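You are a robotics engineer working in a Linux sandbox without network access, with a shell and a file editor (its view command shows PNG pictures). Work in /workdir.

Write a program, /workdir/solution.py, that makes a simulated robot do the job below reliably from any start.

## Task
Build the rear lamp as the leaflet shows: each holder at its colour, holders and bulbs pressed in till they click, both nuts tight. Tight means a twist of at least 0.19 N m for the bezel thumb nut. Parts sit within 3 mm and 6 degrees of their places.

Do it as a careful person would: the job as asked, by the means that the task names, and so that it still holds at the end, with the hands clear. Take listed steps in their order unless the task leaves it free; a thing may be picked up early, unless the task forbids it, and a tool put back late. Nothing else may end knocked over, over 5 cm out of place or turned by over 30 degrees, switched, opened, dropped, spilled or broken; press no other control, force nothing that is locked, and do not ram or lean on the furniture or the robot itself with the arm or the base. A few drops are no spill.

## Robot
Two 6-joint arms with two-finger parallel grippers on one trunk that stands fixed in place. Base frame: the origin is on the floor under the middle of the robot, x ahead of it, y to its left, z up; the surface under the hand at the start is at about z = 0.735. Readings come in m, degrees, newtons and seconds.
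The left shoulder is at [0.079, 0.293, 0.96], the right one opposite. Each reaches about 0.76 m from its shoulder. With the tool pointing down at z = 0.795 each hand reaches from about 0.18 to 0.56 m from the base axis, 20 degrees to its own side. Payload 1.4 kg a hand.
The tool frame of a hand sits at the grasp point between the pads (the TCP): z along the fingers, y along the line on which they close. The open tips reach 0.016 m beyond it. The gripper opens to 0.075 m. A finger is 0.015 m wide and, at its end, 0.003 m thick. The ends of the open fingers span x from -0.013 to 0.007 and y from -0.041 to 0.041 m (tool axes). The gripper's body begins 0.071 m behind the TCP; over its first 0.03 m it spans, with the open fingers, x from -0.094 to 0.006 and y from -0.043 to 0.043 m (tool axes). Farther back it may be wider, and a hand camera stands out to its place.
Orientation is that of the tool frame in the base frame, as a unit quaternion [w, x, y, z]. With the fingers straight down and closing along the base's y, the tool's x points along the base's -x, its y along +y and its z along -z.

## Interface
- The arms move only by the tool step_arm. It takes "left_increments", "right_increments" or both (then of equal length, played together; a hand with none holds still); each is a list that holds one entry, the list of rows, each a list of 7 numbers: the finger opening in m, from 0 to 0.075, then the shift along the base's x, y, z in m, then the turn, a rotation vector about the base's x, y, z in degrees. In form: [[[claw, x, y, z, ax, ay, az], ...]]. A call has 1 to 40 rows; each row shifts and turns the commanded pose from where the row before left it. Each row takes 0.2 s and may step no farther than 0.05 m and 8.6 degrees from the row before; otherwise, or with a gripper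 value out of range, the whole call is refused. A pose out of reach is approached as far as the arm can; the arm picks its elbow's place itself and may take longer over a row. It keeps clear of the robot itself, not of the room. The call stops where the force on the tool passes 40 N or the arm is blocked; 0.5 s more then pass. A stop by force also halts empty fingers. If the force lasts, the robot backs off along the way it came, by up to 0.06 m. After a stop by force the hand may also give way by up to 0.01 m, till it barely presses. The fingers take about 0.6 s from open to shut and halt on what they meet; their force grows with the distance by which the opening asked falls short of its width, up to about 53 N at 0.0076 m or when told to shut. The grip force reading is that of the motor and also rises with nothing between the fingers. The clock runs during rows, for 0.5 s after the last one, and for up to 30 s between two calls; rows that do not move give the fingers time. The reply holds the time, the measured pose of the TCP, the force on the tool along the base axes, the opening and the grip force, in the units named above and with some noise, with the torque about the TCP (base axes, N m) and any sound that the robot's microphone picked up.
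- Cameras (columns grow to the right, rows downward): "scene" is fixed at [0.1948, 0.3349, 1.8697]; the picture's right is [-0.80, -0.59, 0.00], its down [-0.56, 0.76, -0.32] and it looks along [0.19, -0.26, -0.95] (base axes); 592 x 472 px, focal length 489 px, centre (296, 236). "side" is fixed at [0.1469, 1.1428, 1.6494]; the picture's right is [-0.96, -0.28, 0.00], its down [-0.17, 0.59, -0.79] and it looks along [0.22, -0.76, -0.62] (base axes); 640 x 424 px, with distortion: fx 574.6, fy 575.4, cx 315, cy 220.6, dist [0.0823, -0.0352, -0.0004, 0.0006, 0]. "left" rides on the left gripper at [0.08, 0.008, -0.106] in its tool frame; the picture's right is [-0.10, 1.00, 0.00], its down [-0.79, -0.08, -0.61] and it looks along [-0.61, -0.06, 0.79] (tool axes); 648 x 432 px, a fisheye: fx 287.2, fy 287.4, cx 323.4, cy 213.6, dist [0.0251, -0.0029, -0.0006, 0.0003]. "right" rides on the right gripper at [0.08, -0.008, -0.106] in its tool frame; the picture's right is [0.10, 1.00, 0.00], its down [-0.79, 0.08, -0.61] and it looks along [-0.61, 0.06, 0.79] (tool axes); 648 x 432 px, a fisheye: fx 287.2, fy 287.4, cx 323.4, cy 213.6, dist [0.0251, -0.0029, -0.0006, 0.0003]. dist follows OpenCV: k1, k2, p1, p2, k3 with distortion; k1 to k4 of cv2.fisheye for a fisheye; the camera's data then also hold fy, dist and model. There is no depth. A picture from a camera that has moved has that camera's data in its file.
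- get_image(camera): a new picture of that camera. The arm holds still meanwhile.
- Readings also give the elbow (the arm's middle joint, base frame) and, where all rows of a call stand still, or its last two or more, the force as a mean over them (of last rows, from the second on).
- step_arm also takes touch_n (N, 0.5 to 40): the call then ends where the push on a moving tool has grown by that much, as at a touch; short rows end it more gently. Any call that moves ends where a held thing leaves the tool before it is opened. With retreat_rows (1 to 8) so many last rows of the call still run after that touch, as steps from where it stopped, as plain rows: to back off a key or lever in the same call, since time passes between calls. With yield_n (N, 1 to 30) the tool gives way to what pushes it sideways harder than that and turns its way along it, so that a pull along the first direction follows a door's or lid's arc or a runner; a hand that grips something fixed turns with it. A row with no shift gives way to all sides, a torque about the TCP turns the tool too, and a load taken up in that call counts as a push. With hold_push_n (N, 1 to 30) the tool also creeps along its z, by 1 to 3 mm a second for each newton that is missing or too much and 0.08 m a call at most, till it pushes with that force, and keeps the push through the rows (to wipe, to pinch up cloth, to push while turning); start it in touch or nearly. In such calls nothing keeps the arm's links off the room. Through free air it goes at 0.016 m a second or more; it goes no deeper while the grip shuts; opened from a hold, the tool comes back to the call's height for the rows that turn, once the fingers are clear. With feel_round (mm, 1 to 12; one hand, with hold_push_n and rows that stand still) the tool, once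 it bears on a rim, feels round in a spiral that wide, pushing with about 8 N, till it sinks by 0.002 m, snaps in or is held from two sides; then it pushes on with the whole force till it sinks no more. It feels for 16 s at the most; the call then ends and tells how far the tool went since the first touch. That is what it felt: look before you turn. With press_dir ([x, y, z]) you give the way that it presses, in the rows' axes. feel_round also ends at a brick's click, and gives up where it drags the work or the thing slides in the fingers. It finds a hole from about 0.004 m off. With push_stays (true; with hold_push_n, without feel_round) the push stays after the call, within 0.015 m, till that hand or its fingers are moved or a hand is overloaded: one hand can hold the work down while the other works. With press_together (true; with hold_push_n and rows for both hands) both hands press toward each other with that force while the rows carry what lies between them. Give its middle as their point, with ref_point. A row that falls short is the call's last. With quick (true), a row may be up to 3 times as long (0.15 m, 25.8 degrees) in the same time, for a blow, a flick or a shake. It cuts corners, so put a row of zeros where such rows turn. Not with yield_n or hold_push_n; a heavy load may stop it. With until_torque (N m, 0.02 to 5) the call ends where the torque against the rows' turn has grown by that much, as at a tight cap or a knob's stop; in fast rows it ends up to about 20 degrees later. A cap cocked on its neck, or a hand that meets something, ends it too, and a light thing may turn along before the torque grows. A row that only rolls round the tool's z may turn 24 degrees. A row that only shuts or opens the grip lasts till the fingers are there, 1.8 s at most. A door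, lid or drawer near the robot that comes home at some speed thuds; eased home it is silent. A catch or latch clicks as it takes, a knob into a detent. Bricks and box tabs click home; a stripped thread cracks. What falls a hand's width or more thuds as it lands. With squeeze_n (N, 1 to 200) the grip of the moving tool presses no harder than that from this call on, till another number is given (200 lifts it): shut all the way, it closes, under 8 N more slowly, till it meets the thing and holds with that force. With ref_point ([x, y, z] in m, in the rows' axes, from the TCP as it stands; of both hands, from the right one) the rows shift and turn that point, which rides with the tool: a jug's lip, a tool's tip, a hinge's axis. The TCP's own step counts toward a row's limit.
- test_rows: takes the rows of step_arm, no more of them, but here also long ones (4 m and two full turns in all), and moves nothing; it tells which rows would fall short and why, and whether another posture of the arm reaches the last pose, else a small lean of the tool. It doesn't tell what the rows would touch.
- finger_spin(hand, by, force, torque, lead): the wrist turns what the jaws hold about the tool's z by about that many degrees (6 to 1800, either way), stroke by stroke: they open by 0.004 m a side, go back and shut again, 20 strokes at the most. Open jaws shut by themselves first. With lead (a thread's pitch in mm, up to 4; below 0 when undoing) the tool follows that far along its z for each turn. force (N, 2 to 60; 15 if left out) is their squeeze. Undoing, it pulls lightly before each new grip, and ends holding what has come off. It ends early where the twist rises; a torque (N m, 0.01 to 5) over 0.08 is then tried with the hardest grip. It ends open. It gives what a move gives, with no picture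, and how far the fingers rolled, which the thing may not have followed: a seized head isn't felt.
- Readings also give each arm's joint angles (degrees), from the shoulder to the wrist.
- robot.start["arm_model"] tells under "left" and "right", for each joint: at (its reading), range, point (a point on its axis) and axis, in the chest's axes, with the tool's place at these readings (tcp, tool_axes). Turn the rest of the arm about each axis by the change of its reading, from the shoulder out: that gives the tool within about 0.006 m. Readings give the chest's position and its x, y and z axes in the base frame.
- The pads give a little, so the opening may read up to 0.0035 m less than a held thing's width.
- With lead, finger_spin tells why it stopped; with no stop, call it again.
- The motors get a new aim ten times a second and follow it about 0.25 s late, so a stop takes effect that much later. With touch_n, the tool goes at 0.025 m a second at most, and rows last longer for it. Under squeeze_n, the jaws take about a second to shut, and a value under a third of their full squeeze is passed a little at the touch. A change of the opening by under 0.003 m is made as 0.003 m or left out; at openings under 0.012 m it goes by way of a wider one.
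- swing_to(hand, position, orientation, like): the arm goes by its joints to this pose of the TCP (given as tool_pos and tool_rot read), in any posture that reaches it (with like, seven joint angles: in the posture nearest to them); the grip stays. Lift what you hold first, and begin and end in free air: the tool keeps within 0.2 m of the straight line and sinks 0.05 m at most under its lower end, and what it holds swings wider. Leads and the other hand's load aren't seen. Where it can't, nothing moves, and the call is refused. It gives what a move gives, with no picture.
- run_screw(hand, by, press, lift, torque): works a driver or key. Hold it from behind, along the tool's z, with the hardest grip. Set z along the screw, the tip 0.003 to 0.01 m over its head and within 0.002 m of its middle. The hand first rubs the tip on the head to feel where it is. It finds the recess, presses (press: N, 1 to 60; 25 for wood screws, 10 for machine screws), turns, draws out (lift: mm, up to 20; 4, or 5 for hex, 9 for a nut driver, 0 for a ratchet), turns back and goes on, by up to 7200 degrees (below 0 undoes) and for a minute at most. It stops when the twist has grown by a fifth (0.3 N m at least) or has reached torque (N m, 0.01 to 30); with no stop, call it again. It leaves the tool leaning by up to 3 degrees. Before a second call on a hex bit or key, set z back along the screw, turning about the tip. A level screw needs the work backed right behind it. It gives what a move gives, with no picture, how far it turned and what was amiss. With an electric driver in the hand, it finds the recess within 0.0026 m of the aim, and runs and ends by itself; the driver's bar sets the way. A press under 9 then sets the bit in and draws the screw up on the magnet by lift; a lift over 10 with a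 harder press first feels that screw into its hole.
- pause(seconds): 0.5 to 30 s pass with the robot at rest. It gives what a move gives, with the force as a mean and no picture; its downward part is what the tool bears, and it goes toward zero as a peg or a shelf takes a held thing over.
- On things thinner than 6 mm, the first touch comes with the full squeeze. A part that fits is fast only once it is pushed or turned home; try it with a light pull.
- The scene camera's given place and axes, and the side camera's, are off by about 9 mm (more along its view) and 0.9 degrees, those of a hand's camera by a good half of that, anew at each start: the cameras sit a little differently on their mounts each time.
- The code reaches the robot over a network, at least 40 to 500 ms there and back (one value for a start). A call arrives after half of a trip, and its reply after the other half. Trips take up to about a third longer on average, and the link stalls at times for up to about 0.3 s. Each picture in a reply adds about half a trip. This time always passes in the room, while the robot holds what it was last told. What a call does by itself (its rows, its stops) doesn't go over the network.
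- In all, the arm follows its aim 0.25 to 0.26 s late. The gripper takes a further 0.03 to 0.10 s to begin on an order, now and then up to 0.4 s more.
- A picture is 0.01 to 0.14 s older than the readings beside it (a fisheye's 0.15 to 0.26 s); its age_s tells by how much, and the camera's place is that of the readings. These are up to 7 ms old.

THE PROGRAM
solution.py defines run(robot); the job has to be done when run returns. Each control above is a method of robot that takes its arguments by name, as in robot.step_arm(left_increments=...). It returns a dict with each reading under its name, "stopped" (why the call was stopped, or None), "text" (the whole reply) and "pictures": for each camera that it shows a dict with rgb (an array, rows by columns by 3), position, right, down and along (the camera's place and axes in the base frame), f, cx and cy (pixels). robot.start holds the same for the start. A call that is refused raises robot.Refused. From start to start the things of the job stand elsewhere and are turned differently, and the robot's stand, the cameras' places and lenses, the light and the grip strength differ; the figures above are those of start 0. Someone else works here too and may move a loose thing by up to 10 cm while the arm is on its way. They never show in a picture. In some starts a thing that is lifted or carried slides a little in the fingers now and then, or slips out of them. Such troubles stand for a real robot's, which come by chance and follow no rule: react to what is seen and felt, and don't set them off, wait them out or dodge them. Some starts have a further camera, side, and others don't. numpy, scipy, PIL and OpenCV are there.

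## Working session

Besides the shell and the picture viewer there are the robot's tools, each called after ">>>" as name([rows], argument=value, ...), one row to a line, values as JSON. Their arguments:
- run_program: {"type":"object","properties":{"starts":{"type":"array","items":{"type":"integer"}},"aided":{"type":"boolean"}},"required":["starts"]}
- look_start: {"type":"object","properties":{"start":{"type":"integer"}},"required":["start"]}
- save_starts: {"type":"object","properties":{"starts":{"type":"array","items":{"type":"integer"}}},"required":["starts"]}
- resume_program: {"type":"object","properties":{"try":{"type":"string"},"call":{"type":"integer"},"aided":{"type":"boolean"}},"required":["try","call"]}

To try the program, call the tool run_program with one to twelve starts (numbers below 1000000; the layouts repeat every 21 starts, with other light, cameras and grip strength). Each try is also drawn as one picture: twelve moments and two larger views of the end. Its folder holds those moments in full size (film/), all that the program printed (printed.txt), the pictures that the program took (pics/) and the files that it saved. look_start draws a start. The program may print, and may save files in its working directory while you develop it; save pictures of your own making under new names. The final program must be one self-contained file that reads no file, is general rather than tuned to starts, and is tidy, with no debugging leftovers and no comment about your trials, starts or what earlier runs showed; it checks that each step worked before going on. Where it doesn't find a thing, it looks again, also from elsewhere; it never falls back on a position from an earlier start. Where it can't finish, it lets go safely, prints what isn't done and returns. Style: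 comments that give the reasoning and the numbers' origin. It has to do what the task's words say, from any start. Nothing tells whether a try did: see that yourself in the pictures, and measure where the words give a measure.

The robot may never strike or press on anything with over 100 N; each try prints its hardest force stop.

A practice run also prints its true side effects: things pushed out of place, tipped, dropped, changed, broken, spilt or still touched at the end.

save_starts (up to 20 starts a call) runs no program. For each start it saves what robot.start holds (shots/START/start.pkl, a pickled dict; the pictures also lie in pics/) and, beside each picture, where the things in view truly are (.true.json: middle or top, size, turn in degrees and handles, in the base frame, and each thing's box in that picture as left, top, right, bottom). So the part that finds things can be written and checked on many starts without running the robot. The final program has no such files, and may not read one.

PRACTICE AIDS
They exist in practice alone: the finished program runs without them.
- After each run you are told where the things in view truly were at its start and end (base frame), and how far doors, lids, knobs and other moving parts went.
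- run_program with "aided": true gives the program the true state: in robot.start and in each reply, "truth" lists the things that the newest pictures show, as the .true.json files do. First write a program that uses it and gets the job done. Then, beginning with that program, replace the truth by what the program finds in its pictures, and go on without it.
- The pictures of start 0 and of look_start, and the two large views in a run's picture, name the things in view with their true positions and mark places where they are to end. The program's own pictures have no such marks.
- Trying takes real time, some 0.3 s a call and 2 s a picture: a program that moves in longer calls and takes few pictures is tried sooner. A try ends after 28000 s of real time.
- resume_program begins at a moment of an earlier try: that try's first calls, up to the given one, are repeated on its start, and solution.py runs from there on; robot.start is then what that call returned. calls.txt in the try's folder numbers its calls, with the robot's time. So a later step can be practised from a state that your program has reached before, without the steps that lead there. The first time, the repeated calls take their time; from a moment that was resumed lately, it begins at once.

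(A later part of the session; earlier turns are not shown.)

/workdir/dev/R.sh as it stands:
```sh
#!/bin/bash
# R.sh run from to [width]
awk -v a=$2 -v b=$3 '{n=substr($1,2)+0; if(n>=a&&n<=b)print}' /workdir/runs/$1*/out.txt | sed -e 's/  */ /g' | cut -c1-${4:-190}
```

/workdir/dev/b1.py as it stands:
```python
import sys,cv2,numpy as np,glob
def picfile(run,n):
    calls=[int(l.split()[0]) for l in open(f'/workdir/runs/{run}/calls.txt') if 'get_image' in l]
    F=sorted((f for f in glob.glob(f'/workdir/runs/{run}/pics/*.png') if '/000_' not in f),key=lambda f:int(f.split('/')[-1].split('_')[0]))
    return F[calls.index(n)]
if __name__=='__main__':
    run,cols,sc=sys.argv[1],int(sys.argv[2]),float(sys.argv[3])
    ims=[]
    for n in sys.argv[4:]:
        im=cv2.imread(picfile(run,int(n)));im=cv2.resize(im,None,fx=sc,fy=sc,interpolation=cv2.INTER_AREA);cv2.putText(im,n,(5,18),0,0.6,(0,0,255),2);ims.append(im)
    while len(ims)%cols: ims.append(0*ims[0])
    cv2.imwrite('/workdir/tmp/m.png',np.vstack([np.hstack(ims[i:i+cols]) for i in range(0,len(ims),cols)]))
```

```bash
cd /workdir; cat src/p3_shape.py | sed -n 120,280p; cat src/p5_find.py
```

```text
    """An edge of another shape, at that shape's pose."""

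    def __init__(self, edge, pose):
        self.edge, self.pose = edge, pose

    def seen_from(self, eye):
        points, tangents = self.edge.seen_from(self.pose.into(eye))
        return self.pose.out(points), tangents @ self.pose.R.T


def corners(xs, ys):
    return [(xs[0], ys[0]), (xs[1], ys[0]), (xs[1], ys[1]), (xs[0], ys[1])]


def sides(points):
    return zip(points, points[1:] + points[:1])


def outline(points, z, step=4):
    return [Line([*a, z], [*b, z], step) for a, b in sides(points)]


class Shape:
    def __init__(self, solids, edges, holes=(), grey=False):
        self.solids, self.edges, self.holes, self.grey = solids, edges, holes, grey
        points = np.concatenate([edge.seen_from(np.array([0.3, 0, 0]))[0] for edge in edges])
        self.middle = (points.min(0) + points.max(0)) / 2
        self.radius = np.linalg.norm(points - self.middle, axis=1).max() + 3 * MM
        self.skin = np.r_[points[::3], points[::3] * [1, 1, 0]]      # stands for the shape while it is carried

    def distance(self, points):
        d = np.array(np.min([solid.distance(points) for solid in self.solids], 0))
        near = d < 3 * MM
        if self.holes and near.any():
            d[near] = np.max([d[near]] + [-hole.distance(points[near]) for hole in self.holes], 0)
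        return d

    def seen_from(self, eye):
        """Points and tangents of all edges, hidden or not, and the edge that each belongs to."""
        parts = [edge.seen_from(eye) for edge in self.edges]
        return (np.concatenate([p for p, _ in parts]), np.concatenate([t for _, t in parts]),
                np.repeat(np.arange(len(parts)), [len(p) for p, _ in parts]))


class Body:
    """A shape at a pose. `expect` states what is known of the pose before looking."""
    SIGHT_STEPS = np.r_[np.arange(1, 24), np.arange(24, 90, 3)] * MM

    def __init__(self, shape, pose):
        self.shape, self.pose, self.skin = shape, pose, shape.skin
        self.place = None                # its pose in the housing's frame, once it has been put in
        self.expect([10 * MM] * 3, [10 * DEG] * 3)

    def expect(self, shift_sd, turn_sd, axes=np.eye(3)):
        both = np.kron(np.eye(2), axes)
        self.guess, self.stiffness = self.pose, both * np.r_[shift_sd, turn_sd] ** -2.0 @ both.T
        return self

    def expect_level(self, shift_sd, yaw_sd):
        return self.expect([shift_sd, shift_sd, 0.02 * MM], [0.01 * DEG, 0.01 * DEG, yaw_sd])

    @property
    def middle(self):
        return self.pose.out(self.shape.middle)

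    def distance(self, points):
        return self.shape.distance(self.pose.into(points))

    def hides(self, points, eye):
        """Whether the sight lines from the points to the eye pass through this body."""
        toward, gap = unit(eye - points), self.middle - points
        nearest = np.clip(np.sum(gap * toward, -1), 0, self.SIGHT_STEPS[-1])[:, None]
        hidden = np.linalg.norm(gap - nearest * toward, axis=-1) < self.shape.radius
        if hidden.any():
            path = points[hidden, None] + self.SIGHT_STEPS[:, None] * toward[hidden, None]
            hidden[hidden] = self.distance(path).min(1) < -0.25 * MM
        return hidden

    def visible_edges(self, view, others=()):
        """Edge points and tangents (own frame) and edge numbers that show in the view."""
        eye = view.camera.p
        local, tangents, number = self.shape.seen_from(self.pose.into(eye))
        points = self.pose.out(local)
        keep = view.sees(points) & (np.linalg.norm(points - eye, axis=1) < FARTHEST)
        for body in [self, *(other for other in others if other is not self)]:
            if keep.any():
                keep[keep] = ~body.hides(points[keep], eye)
        return local[keep], tangents[keep], number[keep]


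FARTHEST = 0.45                 # beyond this a pixel is over 1.5 mm wide, and edges run together
VIEW_SD = np.r_[[1 * MM] * 3, [0.2 * DEG] * 3]        # what the arm's error model leaves unexplained
EDGE_BIAS = 0.3                 # pixels by which blur shifts a whole edge toward its dark side


def edge_sightings(views, bodies, others=()):
    """A function that measures the bodies' edges in the views, for `adjust`."""
    shown = [(view, body, body.visible_edges(view, [*bodies, *others])) for view in views for body in bodies]

    def measure(reach):
        for view, body, (local, tangents, number) in shown:
            if len(local) >= 4:
                points = body.pose.out(local)
                uv, normal = view.across(points, tangents @ body.pose.R.T)
                offset, contrast = view.find_edges(uv, normal, reach)
                yield view, body, points, uv, normal, offset, edge_weight(offset, contrast, reach), number
    return measure


def adjust(views, bodies, measure, reaches, view_sd=VIEW_SD, arms=()):
    """Least-squares fit of the bodies' poses to what is measured in the views. Each view may
    leave the pose that its arm's model gives by view_sd, and the errors of `arms` are fitted too."""
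    slot = {id(x): slice(6 * i, 6 * i + 6) for i, x in enumerate([*views, *bodies])}
    n, k = 6 * len(slot), len(Arm.ERROR_SD)
    slot.update({id(arm): slice(n + k * i, n + k * i + k) for i, arm in enumerate(arms)})
    n += k * len(arms)
    for reach in reaches:
        H, b = np.zeros((n, n)), np.zeros(n)
        priors = [(body, body.stiffness, body.guess.minus(body.pose)) for body in bodies]
        for x, stiffness, off in priors + [(arm, np.diag(Arm.ERROR_SD ** -2.0), Arm.ERROR_MEAN - arm.error) for arm in arms]:
            H[slot[id(x)], slot[id(x)]], b[slot[id(x)]] = stiffness, stiffness @ off
        for view in views:
            A, model = np.zeros((6, n)), view.reckoned()
            A[:, slot[id(view)]] = np.eye(6)
            if view.arm in arms:
                A[:, slot[id(view.arm)]] = np.transpose([model.minus(view.reckoned(d)) for d in 1e-6 * np.eye(k)]) / 1e-6
            A, off = A / view_sd[:, None], model.minus(view.tool) / view_sd
            trust = 1 / (1 + off @ off / 40)
            H, b = H + trust * A.T @ A, b + trust * A.T @ off
        for view, body, points, uv, normal, offset, weight, number in measure(reach):
            J = pose_jacobian(view, points, uv, normal, body.pose.p)
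            J = np.c_[J, -J[:, :3], -np.cross(points - view.tool.p, J[:, :3]), offset]
            sums = (number == np.unique(number)[:, None]) * weight           # each edge's bias is left open
            shared = sums @ J
            M = J.T @ (J * weight[:, None]) - shared.T @ (shared / (sums.sum(1) + EDGE_BIAS ** -2)[:, None])
            where = np.r_[slot[id(body)], slot[id(view)]]
            H[np.ix_(where, where)] += M[:12, :12]
            b[where] += M[:12, 12]
        change = np.linalg.solve(H, b)
        for view in views:
            view.put(view.tool.nudged(change[slot[id(view)]]))
        for body in bodies:
            body.pose = body.pose.nudged(change[slot[id(body)]])
        for arm in arms:
            arm.error = arm.error + change[slot[id(arm)]]


def fit(views, bodies, others=(), reaches=(4, 3, 2), **options):
    for reach in reaches:
        adjust(views, bodies, edge_sightings(views, bodies, others), (reach, reach), **options)


def agreement(views, body, others=(), counts=lambda view, uv, normal: slice(None)):
    """Share of the body's visible edge points (of those that count) that have an edge within a
    pixel, and their number."""
    found = [(weight * 0.4 ** 2 * (1 + (offset / 0.625) ** 2) ** 2 * (np.abs(offset) < 1))[counts(view, uv, normal)]
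             for view, _, _, uv, normal, offset, weight, _ in edge_sightings(views, [body], others)(2.5)]
    number = sum(map(len, found))
    return sum(map(np.sum, found)) / max(number, 1), number


# ----------------------------------------------------------------------------------------------
# Finding things
# ----------------------------------------------------------------------------------------------

# Colours against the table's, as View.colours gives them, with their spread.
COLOURS = {"orange": ((0.55, -0.34, 0.4), (0.12, 0.14, 0.5)),
           "red": ((1.0, 0.06, 0.3), (0.25, 0.1, 0.6)),
           "blue": ((-0.14, 0.58, 0.1), (0.12, 0.15, 0.6)),
           "white": ((0.14, 0.16, 0.55), (0.08, 0.08, 0.25)),
           "deck": ((0.19, 0.11, -0.6), (0.1, 0.1, 0.3))}


def likeness(colours, name):
    mean, sd = COLOURS[name]
    return np.exp(-0.5 * np.sum(((colours - np.float32(mean)) / np.float32(sd)) ** 2, -1))


def ring_mean(image, inner, outer):
    """The mean of an image over a ring round each pixel."""
    r = np.hypot(*np.meshgrid(span(outer, 1), span(outer, 1)))
    ring = np.float32((r >= inner) & (r <= outer))
    return cv2.filter2D(np.float32(image), -1, ring / ring.sum(), borderType=cv2.BORDER_CONSTANT)


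def find_rings(view):
    """Rough places of the sockets' coloured rings on the dark deck, from one picture."""
    cell, eye = 1.5 * MM, view.camera.p
    cells = span(0.3, cell)
    plane = grid(eye[0] + cells, eye[1] + cells, [TABLE + DECK * MM]).reshape(len(cells), len(cells), 3)
    uv = view.project(plane)
    colours, shown = sample(view.colours(), uv), sample(view.open_pixels(), uv, cv2.INTER_NEAREST)
    dark = shown * (colours[..., 2] < cv2.dilate(colours[..., 2] * shown, np.ones((21, 21))) - 0.3)
    setting = ring_mean(dark, 14, 18) * ring_mean(dark, 0, 4) * (ring_mean(shown, 0, 13) > 0.98)
    rings = {}
    for name in SOCKETS:
        score = ring_mean(likeness(colours, name), 6.5, 10.5) * setting
        if score.max() > 0.2:
            rings[name] = plane.reshape(-1, 3)[score.argmax()]
    spaced = lambda a, b: abs(np.linalg.norm(rings[a] - rings[b]) / abs(SOCKETS[a] - SOCKETS[b]) / MM - 1) < 0.2
    return {a: place for a, place in rings.items() if any(spaced(a, b) for b in rings if b != a)}


def calibrate_on_housing(views):
    """Finds the housing, and with it the arms' errors: first from the rings, then from all edges."""
    rings = [find_rings(view) for view in views]
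    places = {name: [r[name] for r in rings if name in r] for name in SOCKETS}
    if min(map(len, places.values())) < 2:
        raise Trouble("the housing's four sockets are not in sight")
    row = np.array([np.median(p, 0) for p in places.values()])
    along = row[-1] - row[0]
    housing = Body(HOUSING, flat(*row.mean(0)[:2], TABLE, np.arctan2(along[1], along[0]))).expect_level(0.05, 20 * DEG)
    sightings = [(view, np.repeat([[SOCKETS[name] * MM, 0, DECK * MM] for name in r], 2, 0),
                  np.repeat(view.project(np.array(list(r.values()))), 2, 0), np.tile(np.eye(2), (len(r), 1)))
                 for view, r in zip(views, rings) if r]

    def measure(reach):
        for view, local, seen, normal in sightings:
            points = housing.pose.out(local)
            uv = view.project(points)
            offset = np.sum((seen - uv) * normal, 1)
            yield view, housing, points, uv, normal, offset, 1 / (1 + (offset / reach) ** 2) ** 2, np.arange(len(uv))

    views = [s[0] for s in sightings]
    arms = list({view.arm.hand: view.arm for view in views}.values())
    adjust(views, [housing], measure, (80, 40, 20, 10, 5, 3), arms=arms)
    fit(views, [housing], arms=arms)
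    return housing


def search_flat(views, shape, foot, xs, ys, yaws):
    """The level pose within these bounds whose top edges are best borne out by the pictures.
    The pictures' edges are gathered in a map for each height, over which the shape is slid.
    Board and rack cannot lie where the bare table has been seen."""
    cell = 2 * MM
    local, tangents, _ = shape.seen_from(EZ)
    level = np.abs(tangents[:, 2]) < 0.1
    local, tangents = local[level][::2], tangents[level][::2]
    heights, layer = np.unique(np.round(local[:, 2] / (3 * MM)), return_inverse=True)
    pad = int(shape.radius / cell) + 2
    nx, ny = int(np.ptp(xs) / cell) + 1, int(np.ptp(ys) / cell) + 1
    axes = xs[0] + cell * np.arange(-pad, nx + pad), ys[0] + cell * np.arange(-pad, ny + pad)
    plane = grid(*axes, [foot])
    maps, weight = np.zeros((len(heights), 8, len(plane)), np.float32), np.full((len(heights), 1, len(plane)), 0.5)
    for view in views:
        near = np.nonzero(np.linalg.norm(plane - view.camera.p, axis=1) < 0.36)[0]
        for k in range(len(heights)):
            points = plane[near] + EZ * local[layer == k, 2].mean()
            uv = view.project(points)
            shown = sample(view.open_pixels(), uv, cv2.INTER_NEAREST) > 0
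            points, uv = points[shown], uv[shown]
            dx, dy = view.project(points + EX * MM) - uv, view.project(points + EY * MM) - uv
            for way, angle in enumerate(np.arange(8) * np.pi / 8):
                maps[k, way, near[shown]] += view.edge_support(uv, (dx * np.cos(angle) + dy * np.sin(angle))[:, ::-1] * [1, -1])
            weight[k, 0, near[shown]] += 1
    maps = np.float32(maps / weight).reshape(len(heights), 8, nx + 2 * pad, ny + 2 * pad)
    bare = bare_table(views, *axes) * (shape in (BOARD, RACK))
    found = []
    for yaw in yaws:
        steps = np.round(local @ turn(2, yaw).T / cell).astype(int) + pad
        ways = np.round((np.arctan2(tangents[:, 1], tangents[:, 0]) + yaw) * 8 / np.pi).astype(int) % 8
        score = sum(maps[k, way, i:i + nx, j:j + ny] for k, way, (i, j, _) in zip(layer, ways, steps))
        score -= sum(bare[i:i + nx, j:j + ny] for i, j, _ in np.int_(0.85 * (steps[::2] - pad) + pad))
        i, j = np.unravel_index(score.argmax(), score.shape)
        found.append((score[i, j], flat(xs[0] + i * cell, ys[0] + j * cell, foot, yaw)))
    return Body(shape, max(found, key=lambda f: f[0])[1]).expect_level(5 * MM, 2 * DEG)


def support(views, body, shifts, others=()):
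    """How well the pictures' edges bear out the body, at each of these shifts from its pose."""
    total, count = np.zeros(len(shifts)), 0
    for view in views:
        local, tangents, _ = body.visible_edges(view, others)
        points = body.pose.out(local)
        normal = view.across(points, tangents @ body.pose.R.T)[1]
        total += view.edge_support(view.project(points + shifts[:, None]), normal).sum(1)
        count += len(points)
    return total / (count + 20)


def slide_onto(view, bodies, others, gain=0):
    """Shifts a view to where it bears out the bodies best, if that is better by this much. In some
    postures the arm's model is off by more than a fit can take up."""
    shifts = grid(span(12 * MM, 1 * MM), span(12 * MM, 1 * MM), [0])
    score = sum(support([view], body, shifts, others) for body in bodies) - 0.003 * np.linalg.norm(shifts, axis=1) / MM
    if score.max() > score[len(shifts) // 2] + gain:
        if gain and np.linalg.norm(shifts[score.argmax()]) > 4 * MM: log("view slid", shifts[score.argmax()] / MM, score.max(), score[len(shifts) // 2])   #D
        view.put(view.tool.shifted(-shifts[score.argmax()]))
```

```bash
cd /workdir; dev/R.sh 039_start238 1110 1128 200 | grep -v "head pan"; sed -n 1112,1134p runs/039_start238/calls.txt | tr '\n' ';'; cd dev; python3 b1.py 039_start238 3 0.9 $(awk '$1>=1112 && $1<=1133 && /get_image/ {print $1}' ../runs/039_start238/calls.txt | head -6)
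```

```text
[1110] shut 50.20 of 50.40 21.80 [ 2.02 0.4 0.17 0.13 -0.31 -0.21]
[1112] SLID? 0.31 0.84 [-3.12 0.12 -0.94 -0.21 -0.05 0.1 ]
[1112] SLID
[1112] in hand 0.84 [-0.87 0.12 0.56 -0.21 -0.05 0.1 ] 
[1112] purpose home
[1114] lowered 0 [-0.94 0.08 3.75 -0.16 -0.14 0.03] lag [-0.8 -1.5 -1.23 -0.05 -0.03 -0.38]
[1115] SLID? 0.85 0.83 [-0.97 -0.09 0.93 0.01 -2.11 -0.01]
[1115] in hand 0.85 [-0.57 0.06 0.22 -0.08 0.34 0.04] 
[1115] sight q [-59.38 39.58 79.59 50.99 -23.02 -75.31] 0.67 413 drift [ 0.39 -0.09 -0. 0.24 -0.06 -0.05] moved in tool [-0.75 -1.1 0.43 -0.25 -0.2 -0.21]
[1116] lowered 0 [ 0.66 -1.57 2.26 -0.24 -0.56 -0.25] lag [-1.49 0.18 -3.67 0.21 0.53 -0.17]
[1117] in hand 0.85 [-0.32 0.1 0.24 -0.26 1.06 0.13] 
[1117] sight q [-59.37 41.23 83.6 44.63 -23.28 -75.32] 0.70 369 drift [ 0.41 -0.04 0.27 0.34 -0.01 -0.07] moved in tool [-0.24 -0.41 0.63 -0.25 0.02 -0.24]
[1121] hover 0 [ 0.12 -0.35 -1.2 ]
[1122] push 44.00 0 -> [ 0.5 0.05 2.76 0.14 -0.13 -0.07] [-0.17 0.11 -0.22] 
[1123] push 40.00 2.50 -> [ 0.91 1.28 0.22 0.22 -0.34 -0.06] [-0.97 0.71 1.25] 
[1124] push 40.22 0 -> [ 0.71 0.38 0.21 0.17 -0.05 0.09] [-0.24 0.46 0.51] 
[1127] sight q [-58.89 39.9 81.02 49.64 -23.92 -75.25] 0.75 103 drift [-0.64 0.04 -0.59 -0.05 -0.1 0.1 ] moved in tool [ 1.97 1.43 -2.58 0.46 0.34 0.23]
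[1127] SEAT ('lens', 'clear') 102 1 [-1.45 0.44 -0.8 0.17 0.86 -0.05] 0.81
1112 1883.0 s get_image;1113 1888.3 s step_arm;1114 1889.9 s step_arm;1115 1889.9 s get_image;1116 1892.6 s step_arm;1117 1892.7 s get_image;1118 1894.3 s step_arm;1119 1895.3 s step_arm;1120 1896.2 s step_arm;1121 1897.2 s step_arm;1122 1898.4 s step_arm;1123 1900.1 s step_arm;1124 1901.7 s step_arm;1125 1903.0 s step_arm;1126 1905.2 s step_arm;1127 1905.3 s get_image;1128 1908.1 s step_arm;1129 1908.2 s get_image;1130 1911.2 s step_arm;1131 1911.2 s get_image;1132 1915.8 s step_arm;1133 1915.8 s get_image;1134 1918.7 s step_arm;
```

View /workdir/tmp/m.png

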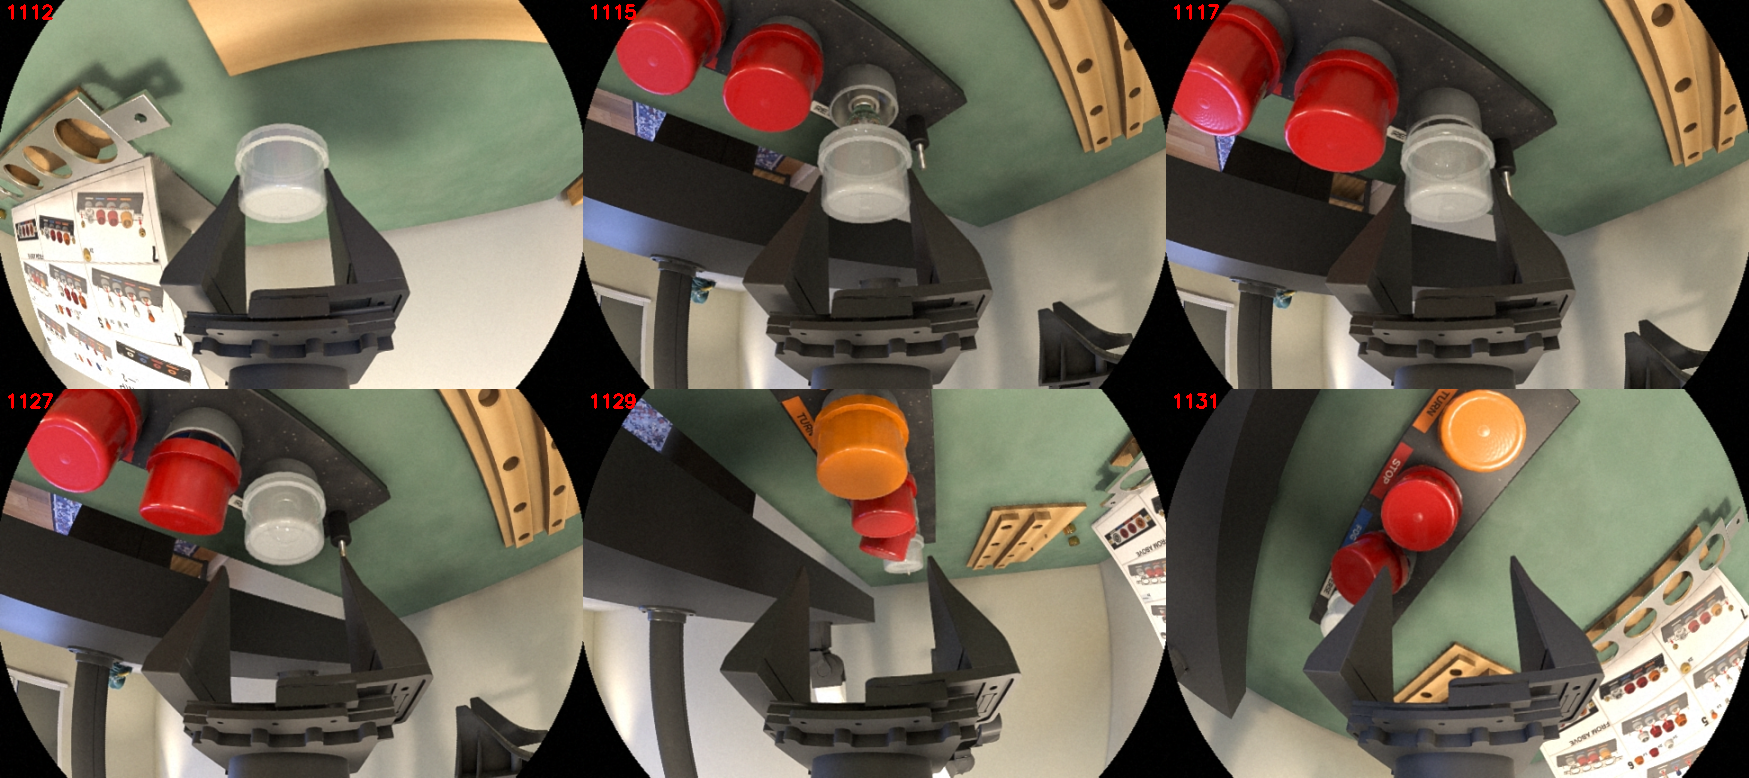

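```bash
cd /workdir; cat dev/c3.py; sed -n 1,260p src/p7_plan.py
```

```text
import S,dbg,sys,pickle,time
from S import *
S.log=lambda *a:None
job=dbg.loads('/workdir/runs/036_start230/ck/1714.pkl',vars(S))
room=job.room;room.shunned=[];arms=list(job.arms.values());arm=arms[1]
part=[p for p in job.loose() if p.sort[0]=='nut'][0]
seat=job.housing.pose@flat(.162,0,part.kind.seat);p0=part.pose
for d in range(0,8):
    part.pose=p0.shifted(EX*d*MM);print(d,plan_grip(room,arms,part,seat,7)[0])
import glob,re
for r in sorted(glob.glob('/workdir/runs/036_*')):
  for l in open(r+'/out.txt'):
    m=re.match(r"\[(\d+)\] checkpoint (\d+) \('(lens|cup)",l)
    if not m: continue
    job=dbg.loads(f'{r}/ck/{m[1]}.pkl',vars(S));room=job.room;arms=list(job.arms.values());step=STEPS[int(m[2])]
    seat=job.housing.pose@flat(step.x*MM,0,KINDS[step.sort[0]].seat)
    P=[p for p in job.loose() if p.sort==step.sort]
    if not P: continue
    part=min(P,key=lambda p:np.linalg.norm(p.middle-seat.p))
    c,g=plan_grip(room,arms,part,seat,7);arm=job.arms[g.hand]
    c2,pur,pl=plan_place(room,arm,part,g,seat,relay_spot(room,arms,arm,part,seat),7)
    t=stack([pl@g.hold])
    print(r[-3:],step.sort[0],step.x,g.hand,pur,round(c,1),'along row',round(abs(t.R[0,:,1]@job.housing.pose.R[:,0]),2),[round(room.clearance(arm,t,g.width+w*MM,without=[part])[0]/MM,1).item() for w in (8,14,20)],'slack',round(arm.slack(t)[0]/DEG))
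# ----------------------------------------------------------------------------------------------
# Planning: what the hand would touch, ways through the room, places to look from, and grips
# ----------------------------------------------------------------------------------------------

TIP = FINGER[1, 2]


def hand_balls(opening):
    """Centres (tool frame) and radii of balls that cover the hand, as measured by touching the table
    at many leans. The margin that they include grows from nothing at the fingertips to a few mm."""
    balls = []
    for z in (15.5, 13, 9, 4, -1, -6, -12, -19, -27, -36, -46, -58):
        back = np.interp(-z, [-15.5, -13.7, 41.2, 66], [-5.5, -6.7, -54.6, -77])
        thick = np.interp(-z, [-15.5, 11.8, 53.2, 66], [2.7, 7.5, 24.8, 30])
        radius, step = np.interp(-z, [-6, 6, 50], [0, 1, 4]), np.interp(-z, [-6, 50], [4.5, 12])
        balls += [(x, side * (opening / 2 / MM + y), z, radius) for side in (-1, 1)
                  for x in np.linspace(back, 6.7, int((6.7 - back) / step) + 2) for y in np.linspace(0, thick, int(thick / 12) + 2)]
    balls += [(x, y, -78 - x / 14, 21) for x, y in grid(np.linspace(-84, -6, 5), np.linspace(-38, 38, 5))]
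    balls += [(x, y, -108, 32) for x, y in grid([-68, -20], [-26, 26])]
    balls += [(84, y, -116, 20) for y in (-16, 0, 16)] + [(50, 0, -125, 20), (22, 0, -125, 20)]       # camera and its stalk
    balls += [(-44, 0, -160, 55)]                                                                   # wrist
    balls = np.array(balls) * MM
    return balls[:, :3], balls[:, 3]


class Room:
    """Everything that the arms have to keep clear of."""
    DECK_EDGE, DECK_TOP = 0.17, 0.87          # the robot's own deck juts over the table's front edge
    TRUNK_EDGE, TRUNK_TOP = 0.14, 1.02        # nearer to its trunk, test_rows refuses poses

    def __init__(self, bodies=(), ends=(-0.55, 0.55), shunned=()):
        self.bodies, self.ends = list(bodies), np.array(ends)
        self.shunned = list(shunned)          # tool poses at which the present step has gone wrong

    def others(self, *without):
        return [body for body in self.bodies if body not in without]

    def distance(self, points, without=(), reach=15 * MM):
        x, y, z = np.moveaxis(points, -1, 0)
        walls = np.minimum(y - self.ends[0], self.ends[1] + 0.03 - y)
        robot = np.minimum(np.maximum(x - self.DECK_EDGE, z - self.DECK_TOP), np.maximum(x - self.TRUNK_EDGE, z - self.TRUNK_TOP))
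        return np.minimum(np.minimum(walls, robot), room_distance(points, self.others(*without), reach))

    def clearance(self, arm, poses, opening, load=(), without=()):
        """How near hand, forearm and load (points in the tool frame) come to anything at each pose."""
        centres, radii = hand_balls(opening)
        joints = arm.chain(arm.joints_for(poses))[1]
        points = np.concatenate([poses.out(np.r_[centres, np.reshape(load, (-1, 3))]), joints[:, 2:4], joints[:, 2:4].mean(1, keepdims=True)], 1)
        radii = np.r_[radii, np.zeros(len(load)), [0.055] * 3]
        return np.minimum((self.distance(points, without, radii + 20 * MM) - radii).min(-1), 20 * MM)

    def strain(self, arm, poses, opening, without=()):
        """What speaks against each pose (about 1 for a small flaw): little clearance, a joint
        near its limit, a leaning tool. Infinite where it is out of reach or something is in the way."""
        slack, tilt, side = arm.slack(poses) / DEG, np.arccos(np.clip(-poses.axis[:, 2], -1, 1)) / DEG, np.abs(poses.R[:, 2, 1])
        cost = np.where((slack > 0) & (tilt < 66) & (side < 0.67), np.maximum(2 - slack / 7, 0) ** 2 + (tilt / 45) ** 2 + 3 * side, np.inf)
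        for pose in self.shunned:
            cost += 4 * (np.linalg.norm(poses.p - pose.p, axis=1) < 0.06) * np.exp(-np.sum((poses.R - pose.R) ** 2, (1, 2)) / 0.2)
        some = np.isfinite(cost)
        if some.any():
            cost[some] += tightness(self.clearance(arm, poses[some], opening, without=without))
        return cost


def tightness(gap):
    return np.where(gap > -1 * MM, np.maximum(2 - gap / (2 * MM), 0) ** 2, np.inf)


def cramped(poses):
    """What speaks against pressing at these poses: a press is commanded some 30 mm beyond its pose,
    and the robot does not follow a command that comes near its own body."""
    centres, radii = hand_balls(0.02)
    return np.maximum(4 - ((poses.out(centres)[..., 0] - radii).min(-1) - Room.DECK_EDGE) / (12 * MM), 0) ** 2


def lowest(poses, opening, load=()):
    """Height over the table of the lowest point of hand and load."""
    centres, radii = hand_balls(opening)
    return (poses.out(np.r_[centres, np.reshape(load, (-1, 3))])[..., 2] - np.r_[radii, np.zeros(len(load))]).min(-1) - TABLE


def stack(poses):
    return Pose([pose.p for pose in poses], [pose.R for pose in poses])


OVER_PARTS = 65 * MM            # clears every loose part, also one that has been moved unseen
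HIGH_POSTURES = np.array([[20, 95, 65], [35, 72, 73], [20, 82, 78]]) * DEG      # the tool upright, 0.18 to 0.24 m over the table


def route(room, arm, start, goal, opening, load=()):
    """Poses that lead clear from start to goal: up, across, and down, as low as will do. Going up, the
    hand may draw in to stay within reach, but comes no nearer to anything than it is at that end.
    It crosses with a good margin, if need be by way of a high, upright pose."""
    ends = stack([start, goal])
    low, tight = lowest(ends, opening, load), np.minimum(room.clearance(arm, ends, opening, load) - 2 * MM, 15 * MM)
    yaw, *_, roll = arm.joints_for(ends).mean(0)
    vias = [[]] + [[arm.true_pose(np.r_[yaw, pitches, 0, roll])] for pitches in HIGH_POSTURES]

    @cache
    def margin(a, b, floor):
        q = arm.joints_for(stack([a, b]))
        leg = arm.true_pose(np.linspace(*q, int(np.ptp(q, axis=0).max() / (2 * DEG)) + 4))
        return room.clearance(arm, leg, opening, load).min() if lowest(leg, opening, load).min() > floor else -np.inf

    @cache
    def raised(k, rise, pull):
        pose = ends[k].shifted(EZ * max(OVER_PARTS + rise - low[k], 0) + unit((arm.base - ends.p[k]) * [1, 1, 0]) * pull)
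        return pose, margin(ends[k], pose, -np.inf) if arm.slack(pose) > min(0, arm.slack(ends[k]) - 1e-3) else -np.inf

    def above(k, rise, need):
        return next((pose for pose, gap in (raised(k, rise, pull) for pull in (0, 0.015, 0.03, 0.06, 0.12)) if gap > min(need, tight[k])), None)

    rises = (0, 0.03, 0.06, 0.1, 0.15)
    for need in (15 * MM, 8 * MM, 3 * MM):
        for first, last, via in sorted(grid(rises, rises, range(len(vias))), key=lambda way: way @ [1, 1, 0.1]):
            stops = [above(0, first, need), *vias[int(via)], above(1, last, need)]
            if all(stops) and all(margin(a, b, OVER_PARTS - 10 * MM) > need for a, b in zip(stops, stops[1:])):
                if need < 15 * MM: log("narrow way", need / MM)   #D
                return [pose for pose in stops if np.linalg.norm(pose.p - ends.p, axis=1).min() > 0.5 * MM] + [goal]
    raise NoWay("there is no clear way for the arm")


def viewpoints(room, arm, point, count, seen_from=()):
    """Tool poses from which the camera sees the point from near by, and from other sides than
    those it has been seen from."""
    heading, tilt, sight, distance = grid(arm.bearing(point) + span(100 * DEG, 25 * DEG), np.arange(-20, 56, 15) * DEG,
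                                          np.array([10, 24, 42]) * DEG, [0.18, 0.21, 0.26]).T
    R = lean(heading, tilt)
    toward = -(R @ turn(1, -sight))[..., 2]                # sight: angle from the fingers' direction, away from the camera
    poses = Pose(point + toward * distance[:, None] - R @ RECKONED_MOUNT[arm.hand].p, R)
    cost = distance / 0.05 + (sight > 0.6) + np.abs(heading - arm.bearing(point)) * 0.4 + np.maximum(0.75 - toward[:, 2], 0) * 10
    usable = (arm.slack(poses) > 12 * DEG) & (lowest(poses, WIDE) > OVER_PARTS + 5 * MM)
    if usable.any():
        usable[usable] = room.clearance(arm, poses[usable], WIDE) > 18 * MM
    sameness = lambda direction: 5 * np.exp(-(angle_between(toward, direction) / (30 * DEG)) ** 2)
    cost, chosen = np.where(usable, cost, np.inf) + sum(sameness(eye - point) for eye in seen_from), []
    while len(chosen) < count and np.isfinite(cost.min()):
        chosen.append(cost.argmin())
        cost += sameness(toward[chosen[-1]])
        cost[chosen[-1]] = np.inf
    return [poses[k] for k in sorted(chosen, key=lambda k: heading[k])]


def way_out(pose):
    """The direction, as near upward as can be, in which open fingers slide off what is between them."""
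    return unit(EZ - pose.R[..., 1] * pose.R[..., 2, 1, None])


def grips(point, bite, headings, leans):
    """Tool poses (body frame) that close on a point, with the fingertips `bite` beyond it."""
    R = lean(*grid(headings, leans).T)
    return Pose(point - R[..., 2] * (TIP - bite), R)


def taking(room, arm, body, holds, width):
    """The cost of taking the body with each of the holds, and the opening to come with."""
    poses, options = body.pose @ holds, []
    for play, price in ((11 * MM, 0), (7 * MM, 0.7), (4 * MM, 2.5)):
        options.append(room.strain(arm, poses, min(width + play, WIDE)) + price)
    cost, some = np.min(options, 0), np.isfinite(np.min(options, 0))
    if some.any():
        askew = body.shape.distance(holds[some].out(hand_balls(width + 2 * MM)[0])).min(-1) < 0      # on a wider part of it
        cost[some] += np.where(askew, np.inf, tightness(room.clearance(arm, poses[some], width, without=[body]) + 2 * MM))
    return cost, np.minimum(width + np.array([11, 7, 4])[np.argmin(options, 0)] * MM, WIDE)


def way_is_clear(room, arm, pose, opening, without=()):
    """Whether the hand can come down to this pose, no nearer to anything than it is at the end."""
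    poses = stack([pose.shifted(way_out(pose) * rise * MM) for rise in (0, 4, 8, 13, 19, 26, 34, 43, 55)])
    gap = room.clearance(arm, poses, opening, without=without)
    return gap.min() > min(gap[0], 3 * MM) - 1 * MM and arm.slack(poses).min() > -1e-9


def placing(room, arm, places, hold, width, without=(), extra=0):
    """The best of the places (poses of the body) for a hand with this hold, and its cost."""
    poses = places @ hold
    cost = room.strain(arm, poses, min(width + LET_GO, WIDE), without) + extra
    for k in np.argsort(cost)[:6]:
        if np.isfinite(cost[k]) and way_is_clear(room, arm, poses[k], min(width + LET_GO, WIDE), without):
            return cost[k], places[k]
    return np.inf, None


LET_GO, AMPLE = 8 * MM, 20 * MM      # by this much the fingers open to leave a part: at least, and if they can
FLICK = 8 * MM                  # opening fast, they fling what they touch, so they need this much more room
SPINS = np.arange(-180, 180, 15) * DEG


def spun(pose):
    """A round part's pose, turned every way about its axis."""
    return pose @ Pose(np.zeros((len(SPINS), 3)), turn(2, SPINS))


def free_spot(room, arms, without=()):
    """A bare place on the table that these arms reach easily, away from where the lamp is built."""
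    spots = grid(np.arange(0.25, 0.5, 0.015), span(0.48, 0.015), [TABLE + 0.005])
    spots = spots[~within(spots, (0, 0.39), (-0.23, 0.23))]
    free = np.min([body.distance(spots) for body in room.others(*without)] + [spots[:, 1] - room.ends[0] - 0.08], 0)
    far = np.max([np.abs(arm.distance(spots) - 0.31) for arm in arms], 0)
    return spots[np.argmin(np.maximum(0.09 - free, 0) ** 2 * 4 + far ** 2 + (free < 0.04))] - EZ * 0.005


class Grip:
    """How a hand takes a body: the tool's pose in the body's frame, the body's width there, and the
    opening to come with. `final` tells whether a part can go into the lamp in this grip."""

    def __init__(self, hand, hold, width, opening, final=False):
        self.hand, self.hold, self.width, self.opening, self.final = hand, hold, width, opening, final


# The most that the tool may lean while a part goes home: presses need the force in line with the
# wrist, and a nut is turned about the tool's z. A bulb can also be stood loosely in its holder.
MOST_LEAN = {"holder": 11 * DEG, "bulb": 11 * DEG, "cup": 46 * DEG, "lens": 46 * DEG, "nut": 0.1 * DEG}


def can_finish(arm, kind, seat):
    """Whether the arm reaches a seat with the tool upright; for a nut, all through the wrist's strokes."""
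    slack = arm.slack(spun(seat) @ grips(EZ * kind.grips[0], kind.bite, [0], [0])[0])
    return np.mean(slack > 5 * DEG) > (0.55 if kind.name == "nut" else 0)


NUT_OPENING = 36 * MM


def stroke_round(arm, kind, stud):
    """Upright tool poses round a nut, clockwise in steps of 7.5 degrees, as far as the arm can roll."""
    angles = arm.bearing(stud) - span(90 * DEG, 7.5 * DEG)
    poses = Pose(np.tile(stud, (len(angles), 1)), turn(2, angles)) @ grips(EZ * kind.grips[0], kind.bite, [0], [0])[0]
    return [poses[k] for k in np.nonzero(arm.slack(poses) > 8 * DEG)[0]]


def relay_spot(room, arms, arm, part, seat):
    """Where this arm can set a part down for the arm that will finish with it."""
    able = [other for other in arms if seat and can_finish(other, part.kind, seat)] or [arm]
    return free_spot(room, [arm, arm if arm in able else able[0]], [part])


LEANS = np.arange(-180, 180, 5) * DEG


def grip_styles(kind):
    """The ways to hold a part: their price, the holds, the width, and whether it can go home so.
    The last two are by its ends, for a part that has rolled against something, and by its very top
    with the hand leaning as far as it can, for one that stands at the end of the arm's reach."""
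    headings, top = np.arange(0, 360, 10) * DEG, kind.grips[0] if kind.shape is BULB else kind.length - 4 * MM
    for price, height, bite in [(0, kind.grips[0], kind.bite), (1, kind.grips[0], 3 * MM)] + [(1.5, z, 4.5 * MM) for z in kind.grips[1:]]:
        yield price, grips(EZ * height, bite, headings, LEANS), kind.width_at(height), height == kind.grips[0]
    yield 1.5, Pose(kind.middle, turn(1, -np.pi / 2)) @ grips(np.zeros(3), 4.5 * MM, [np.pi / 2, -np.pi / 2], LEANS), kind.length, False
    for price, bite in ((20, 1 * MM), (27, -0.5 * MM)):
        yield price, grips(EZ * top, bite, headings, np.linspace(30, 65, len(LEANS)) * DEG), kind.width_at(top), False


def plan_grip(room, arms, part, seat, lay_price):
    """The cost of the best next grip on a part, and that grip: one that serves at its seat (if any) too,
    else one that brings it to a bare place on the table, standing if it can, to be taken anew."""
    least, best = np.inf, None
    part.pose = Pose(part.pose.p, turn(2, np.arctan2(*part.pose.axis[1::-1])) @ turn(1, np.arccos(np.clip(part.pose.axis[2], -1, 1))))
    for arm in sorted(arms, key=lambda arm: arm.distance(part.pose.p)):
        spot = relay_spot(room, arms, arm, part, seat)
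        for price, holds, width, final in grip_styles(part.kind):
```

```bash
cd /workdir; sed -n 260,384p src/p7_plan.py; grep -n "def joints" -A12 dev/dbg.py; grep -E "^\[?(112[2-6])" runs/039_start238/joints.txt
```

```text
        for price, holds, width, final in grip_styles(part.kind):
            if price >= least:
                continue
            cost, opening = taking(room, arm, part, holds, width)
            cost = (cost + price).reshape(-1, len(LEANS))
            for j in np.argsort(cost.min(0)):
                usable = [i * len(LEANS) + j for i in np.argsort(cost[:, j])[:4] if cost[i, j] < least]
                k = next((k for k in usable if way_is_clear(room, arm, part.pose @ holds[k], opening[k])), None)
                if k is not None:
                    grip = Grip(arm.hand, holds[k], width, opening[k], final and bool(seat))
                    total = cost.flat[k] + plan_place(room, arm, part, grip, seat, spot, lay_price, least - cost.flat[k])[0]
                    if total < least:
                        least, best = total, grip
    if best: log("grip", part, best.hand, "cost", least, "tilt", np.arccos(-(part.pose @ best.hold).axis[2]) / DEG, "width", best.width / MM, "opening", best.opening / MM)   #D
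    return least, best


def upright_grip(room, arms, part):
    """The best grip straight down on a part that stands in the lamp."""
    kind, options = part.kind, []
    holds = grips(EZ * kind.grips[0], kind.bite, SPINS, [0])
    for arm in [arm for arm in arms if can_finish(arm, kind, part.pose)]:
        cost, opening = taking(room, arm, part, holds, kind.width)
        cost += cramped(part.pose @ holds)
        options += [(cost[k], Grip(arm.hand, holds[k], kind.width, opening[k], True)) for k in np.argsort(cost)[:6]
                    if np.isfinite(cost[k]) and way_is_clear(room, arm, part.pose @ holds[k], opening[k])]
    if not options:
        raise Trouble(f"the fingers cannot get at the {part}")
    return min(options, key=lambda option: option[0])[1]


def in_the_way(room, arms, part, seat, lay_price, cost):
    """A loose neighbour that is better taken away first, if the best grip beside it costs this much."""
    near = [body for body in room.others(part) if isinstance(body, Part) and not body.place and np.linalg.norm(body.middle - part.middle) < 0.22]
    least, grip = plan_grip(Room(room.others(*near), room.ends, room.shunned), arms, part, seat, lay_price) if near and cost > 7 else (np.inf, None)
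    if least + 7 < cost:
        centres, radii = hand_balls(grip.opening)
        gap = lambda body: (body.distance((part.pose @ grip.hold).out(centres)) - radii).min()
        for body in sorted([body for body in near if gap(body) < 8 * MM], key=gap):
            if least + plan_grip(room, arms, body, None, 3)[0] + 4 < cost:
                return body
    return None


def teeters(part, furniture):
    """Whether a part lies so near the edge of the rack or the board that a jolt may send it rolling."""
    below = np.r_[part.middle[:2], TABLE + 5 * MM] + np.outer([-6 * MM, 6 * MM], unit(np.cross(part.pose.axis, EZ)))
    return abs(part.pose.axis[2]) < 0.1 and any(np.sum(body.distance(below) < 0) == 1 for body in furniture)


def plan_place(room, arm, part, grip, seat, spot, lay_price, limit=np.inf, leeway=0):
    """Where this grip best brings the part: the cost, the purpose, and the part's pose there."""
    x, y, z = grip.hold.R[:, 1]
    square = Pose(R=turn(2, np.arctan2(x, y + z * z)))      # the closing line along the part's y, unless it is along its axis
    hold, best = square @ grip.hold, (np.inf, None, None)
    for purpose, price, places, extra in destinations(room, arm, part, grip.final, seat, spot, np.arctan2(hold.axis[0], -hold.axis[2]), lay_price, leeway):
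        if price < min(limit, best[0]):
            if purpose == "home" and part.kind.name in CLICKING:
                extra = extra + cramped(places @ hold)
            elif purpose == "home":      # better not with a finger between two parts of the row
                extra = extra + np.maximum(5 - room.clearance(arm, places @ hold, grip.width + AMPLE + FLICK, without=[part]) / MM, 0) / 4
            cost, place = placing(room, arm, places, hold, grip.width, [part], extra)
            if price + cost < best[0]:
                best = price + cost, purpose, place @ square
    return best


def destinations(room, arm, part, final, seat, spot, leaning, lay_price, leeway):
    """Where a hold with this lean can bring a part: purpose, its price, the poses, their own prices."""
    kind = part.kind
    if final and abs(leaning) < MOST_LEAN[kind.name] + leeway and (kind.name != "nut" or can_finish(arm, kind, seat)):
        roll = wrap(spun(seat).yaw - arm.bearing(seat.p))
        yield "home", abs(leaning), spun(seat), roll ** 2 * (kind.name == "nut")
    elif final and kind.name == "bulb" and abs(leaning) < 66 * DEG:
        yield "loose", 1.5 + (leaning < 0), spun(seat), 0       # leaning backward, the globe hides the holder
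    # The hand can lean by some 40 degrees either way before it meets the table, which is hardly enough
    # to stand up a lying part. Let go a little askew, the part rights itself: it would topple at 25.
    for askew in np.array([0, 6, 12]) * DEG if kind.name != "bulb" and abs(leaning) < 66 * DEG else ():
        R = turn(2, SPINS) @ turn(1, np.sign(leaning) * askew)
        yield "stand", 2.5 + 20 * leeway + (askew / (9 * DEG)) ** 2, set_on(kind, spot, R), 0
    for askew in np.array([0, 6, 12] if abs(leaning) > 120 * DEG else [0]) * DEG if abs(leaning) > 25 * DEG else ():
        places = set_on(kind, spot, turn(2, SPINS) @ turn(1, np.sign(leaning) * (kind.lies + askew)))
        toward = np.arctan2(places.axis[:, 1], places.axis[:, 0]) + np.pi
        after = places.out(EZ[None] * kind.grips[0])[:, 0], lean(toward, 40 * DEG)       # the hold that will stand it up
        after = Pose(after[0] - after[1][..., 2] * (TIP - kind.bite), after[1])
        yield "lay", lay_price + 20 * leeway + (askew / (9 * DEG)) ** 2, places, np.minimum(room.strain(arm, after, kind.width + LET_GO, [part]), 6) - 0.8


def set_on(kind, spot, R):
    """The poses with these axes at which a part touches the table with its middle over the spot."""
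    return Pose(spot - R @ kind.middle - EZ * ((kind.skin - kind.middle) @ R[0, 2]).min(), R)


# Holds on the bezel, a plate of 5 mm: across its width, with the fingertips just over what it lies
# on, and through its two middle holes, which lets the hand lean as far as the reach needs.
ACROSS_BEZEL = grips(EZ * 2.5 * MM, 2 * MM, [0, np.pi], np.array([-7, -3, 3]) * DEG)
BY_WEB = grips(EZ * 2.5 * MM, 10 * MM, [np.pi / 2, -np.pi / 2], np.arange(0, 54, 3) * DEG)


def plan_carry(room, arms, body, holds, width, places, extra=0):
    """The best hand, hold and place for carrying a flat body: cost, grip and place."""
    best = np.inf, None, None
    for arm in arms:
        poses, opening = body.pose @ holds, min(width + 11 * MM, WIDE)
        cost = room.strain(arm, poses.shifted(EZ * 3 * MM), opening, [body])
        for k in np.argsort(cost)[:4]:
            if cost[k] < best[0]:
                lifted = places.shifted(EZ * max(0, -lowest(places[:1] @ holds[k], width)[0]))
                total = cost[k] + room.strain(arm, (lifted @ holds[k]).shifted(EZ * 3 * MM), opening, [body]) + extra
                if total.min() < best[0]:
                    best = total.min(), Grip(arm.hand, holds[k], width, opening), lifted[total.argmin()]
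    return best


def bezel_spots(room, arms, bezel):
    """Bare places on the table where the bezel can be taken across its width, and their prices."""
    x, y, yaw = grid(np.arange(0.28, 0.54, 0.02), span(0.44, 0.04), bezel.pose.yaw + span(60 * DEG, 10 * DEG)).T
    places = Pose(np.c_[x, y, np.full(len(x), TABLE)], turn(2, yaw))
    rim = places.out(grid(span(0.176, 0.022), span(0.033, 0.033), [0.005]))
    free = np.min([body.distance(rim).min(1) for body in room.others(bezel)] + [room.distance(rim + EZ * 0.04).min(1)], 0)
    free, keep = np.minimum(free, 25 * MM), np.nonzero(free > 10 * MM)[0]
    after = np.min([room.strain(arm, (places[keep] @ ACROSS_BEZEL[k]).shifted(EZ * 4 * MM), WIDE, [bezel]) for arm in arms for k in (0, 3)], 0)
    return places[keep[after < 6]], (after + (25 * MM - free[keep]) / (10 * MM))[after < 6]


97:def joints(rig,hands):
98-    if '/runs/' not in os.getcwd(): return
99-    if JL[0] is None: JL[0]=open('joints.txt','w')
100-    for h in hands:
101-        a=rig.arms[h]
102-        print(f'[{N[0]}]',h[0],'raw',np.array(rig.reply.get(h+'_joint angles')),'inv',np.degrees(rig.joints(h)).round(1),'aim',np.degrees(a.inverse(rig.aim[h])).round(1),'lag',(rig.lag(h)/s6).round(1),'F',rig.force(h).round(0),file=JL[0],flush=True)
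103-import resource
104-def clock(): return f"real={time.time()-T0:.0f} cpu={time.process_time():.0f} rss={resource.getrusage(0).ru_maxrss>>10}"
105-def stock(views,bodies,wanted,xs,ys,hints,G):
106-    """pictures go to disk one by one, as PNG"""
107-    if '/runs/' not in os.getcwd(): return
108-    os.makedirs('stock',exist_ok=True);C=[(v.cache,v.rgb) for v in views]
109-    for i,v in enumerate(views):
[1122] l raw [ 59.   42.    0.   84.6  43.2  65.9 -75. ] inv [-59.   42.   84.5  43.3 -24.1 -75.1] aim [-59.   42.5  84.4  43.2 -24.  -75. ] lag [ 0.4 -0.1 -3.1  0.3 -0.   0.1] F [-0.  0. -0.]
[1123] l raw [ 59.   42.4   0.   85.4  42.1  66.  -75.2] inv [-59.   42.3  85.5  42.  -23.9 -75.1] aim [-59.   43.6  85.2  42.7 -23.6 -75. ] lag [-1.9  4.4 -8.9  1.7  0.6  0.1] F [-1.  1.  1.]
[1124] l raw [ 58.9  42.5   0.   85.1  42.4  66.1 -75.2] inv [-58.9  42.4  85.2  42.2 -23.8 -75.1] aim [-59.   42.7  84.8  42.5 -23.6 -75.1] lag [ 0.2 -0.5 -0.5  0.2 -0.1 -0.1] F [-0.  0.  1.]
[1125] l raw [ 58.9  42.5   0.   85.1  42.4  66.1 -75.2] inv [-59.   42.5  85.   42.5 -23.8 -75.2] aim [-59.   42.7  84.8  42.5 -23.6 -75.1] lag [ 0.4 -0.3 -0.6  0.1 -0.1  0.1] F [ 0. -1.  0.]
[1126] l raw [ 58.8  39.9   0.   81.1  49.6  66.1 -75.3] inv [-58.9  39.9  81.1  49.6 -23.8 -75.2] aim [-58.9  39.6  80.5  50.  -23.6 -75.2] lag [ 1.2 -1.7  4.4 -0.3 -0.4 -0. ] F [-0. -0. -1.]
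```

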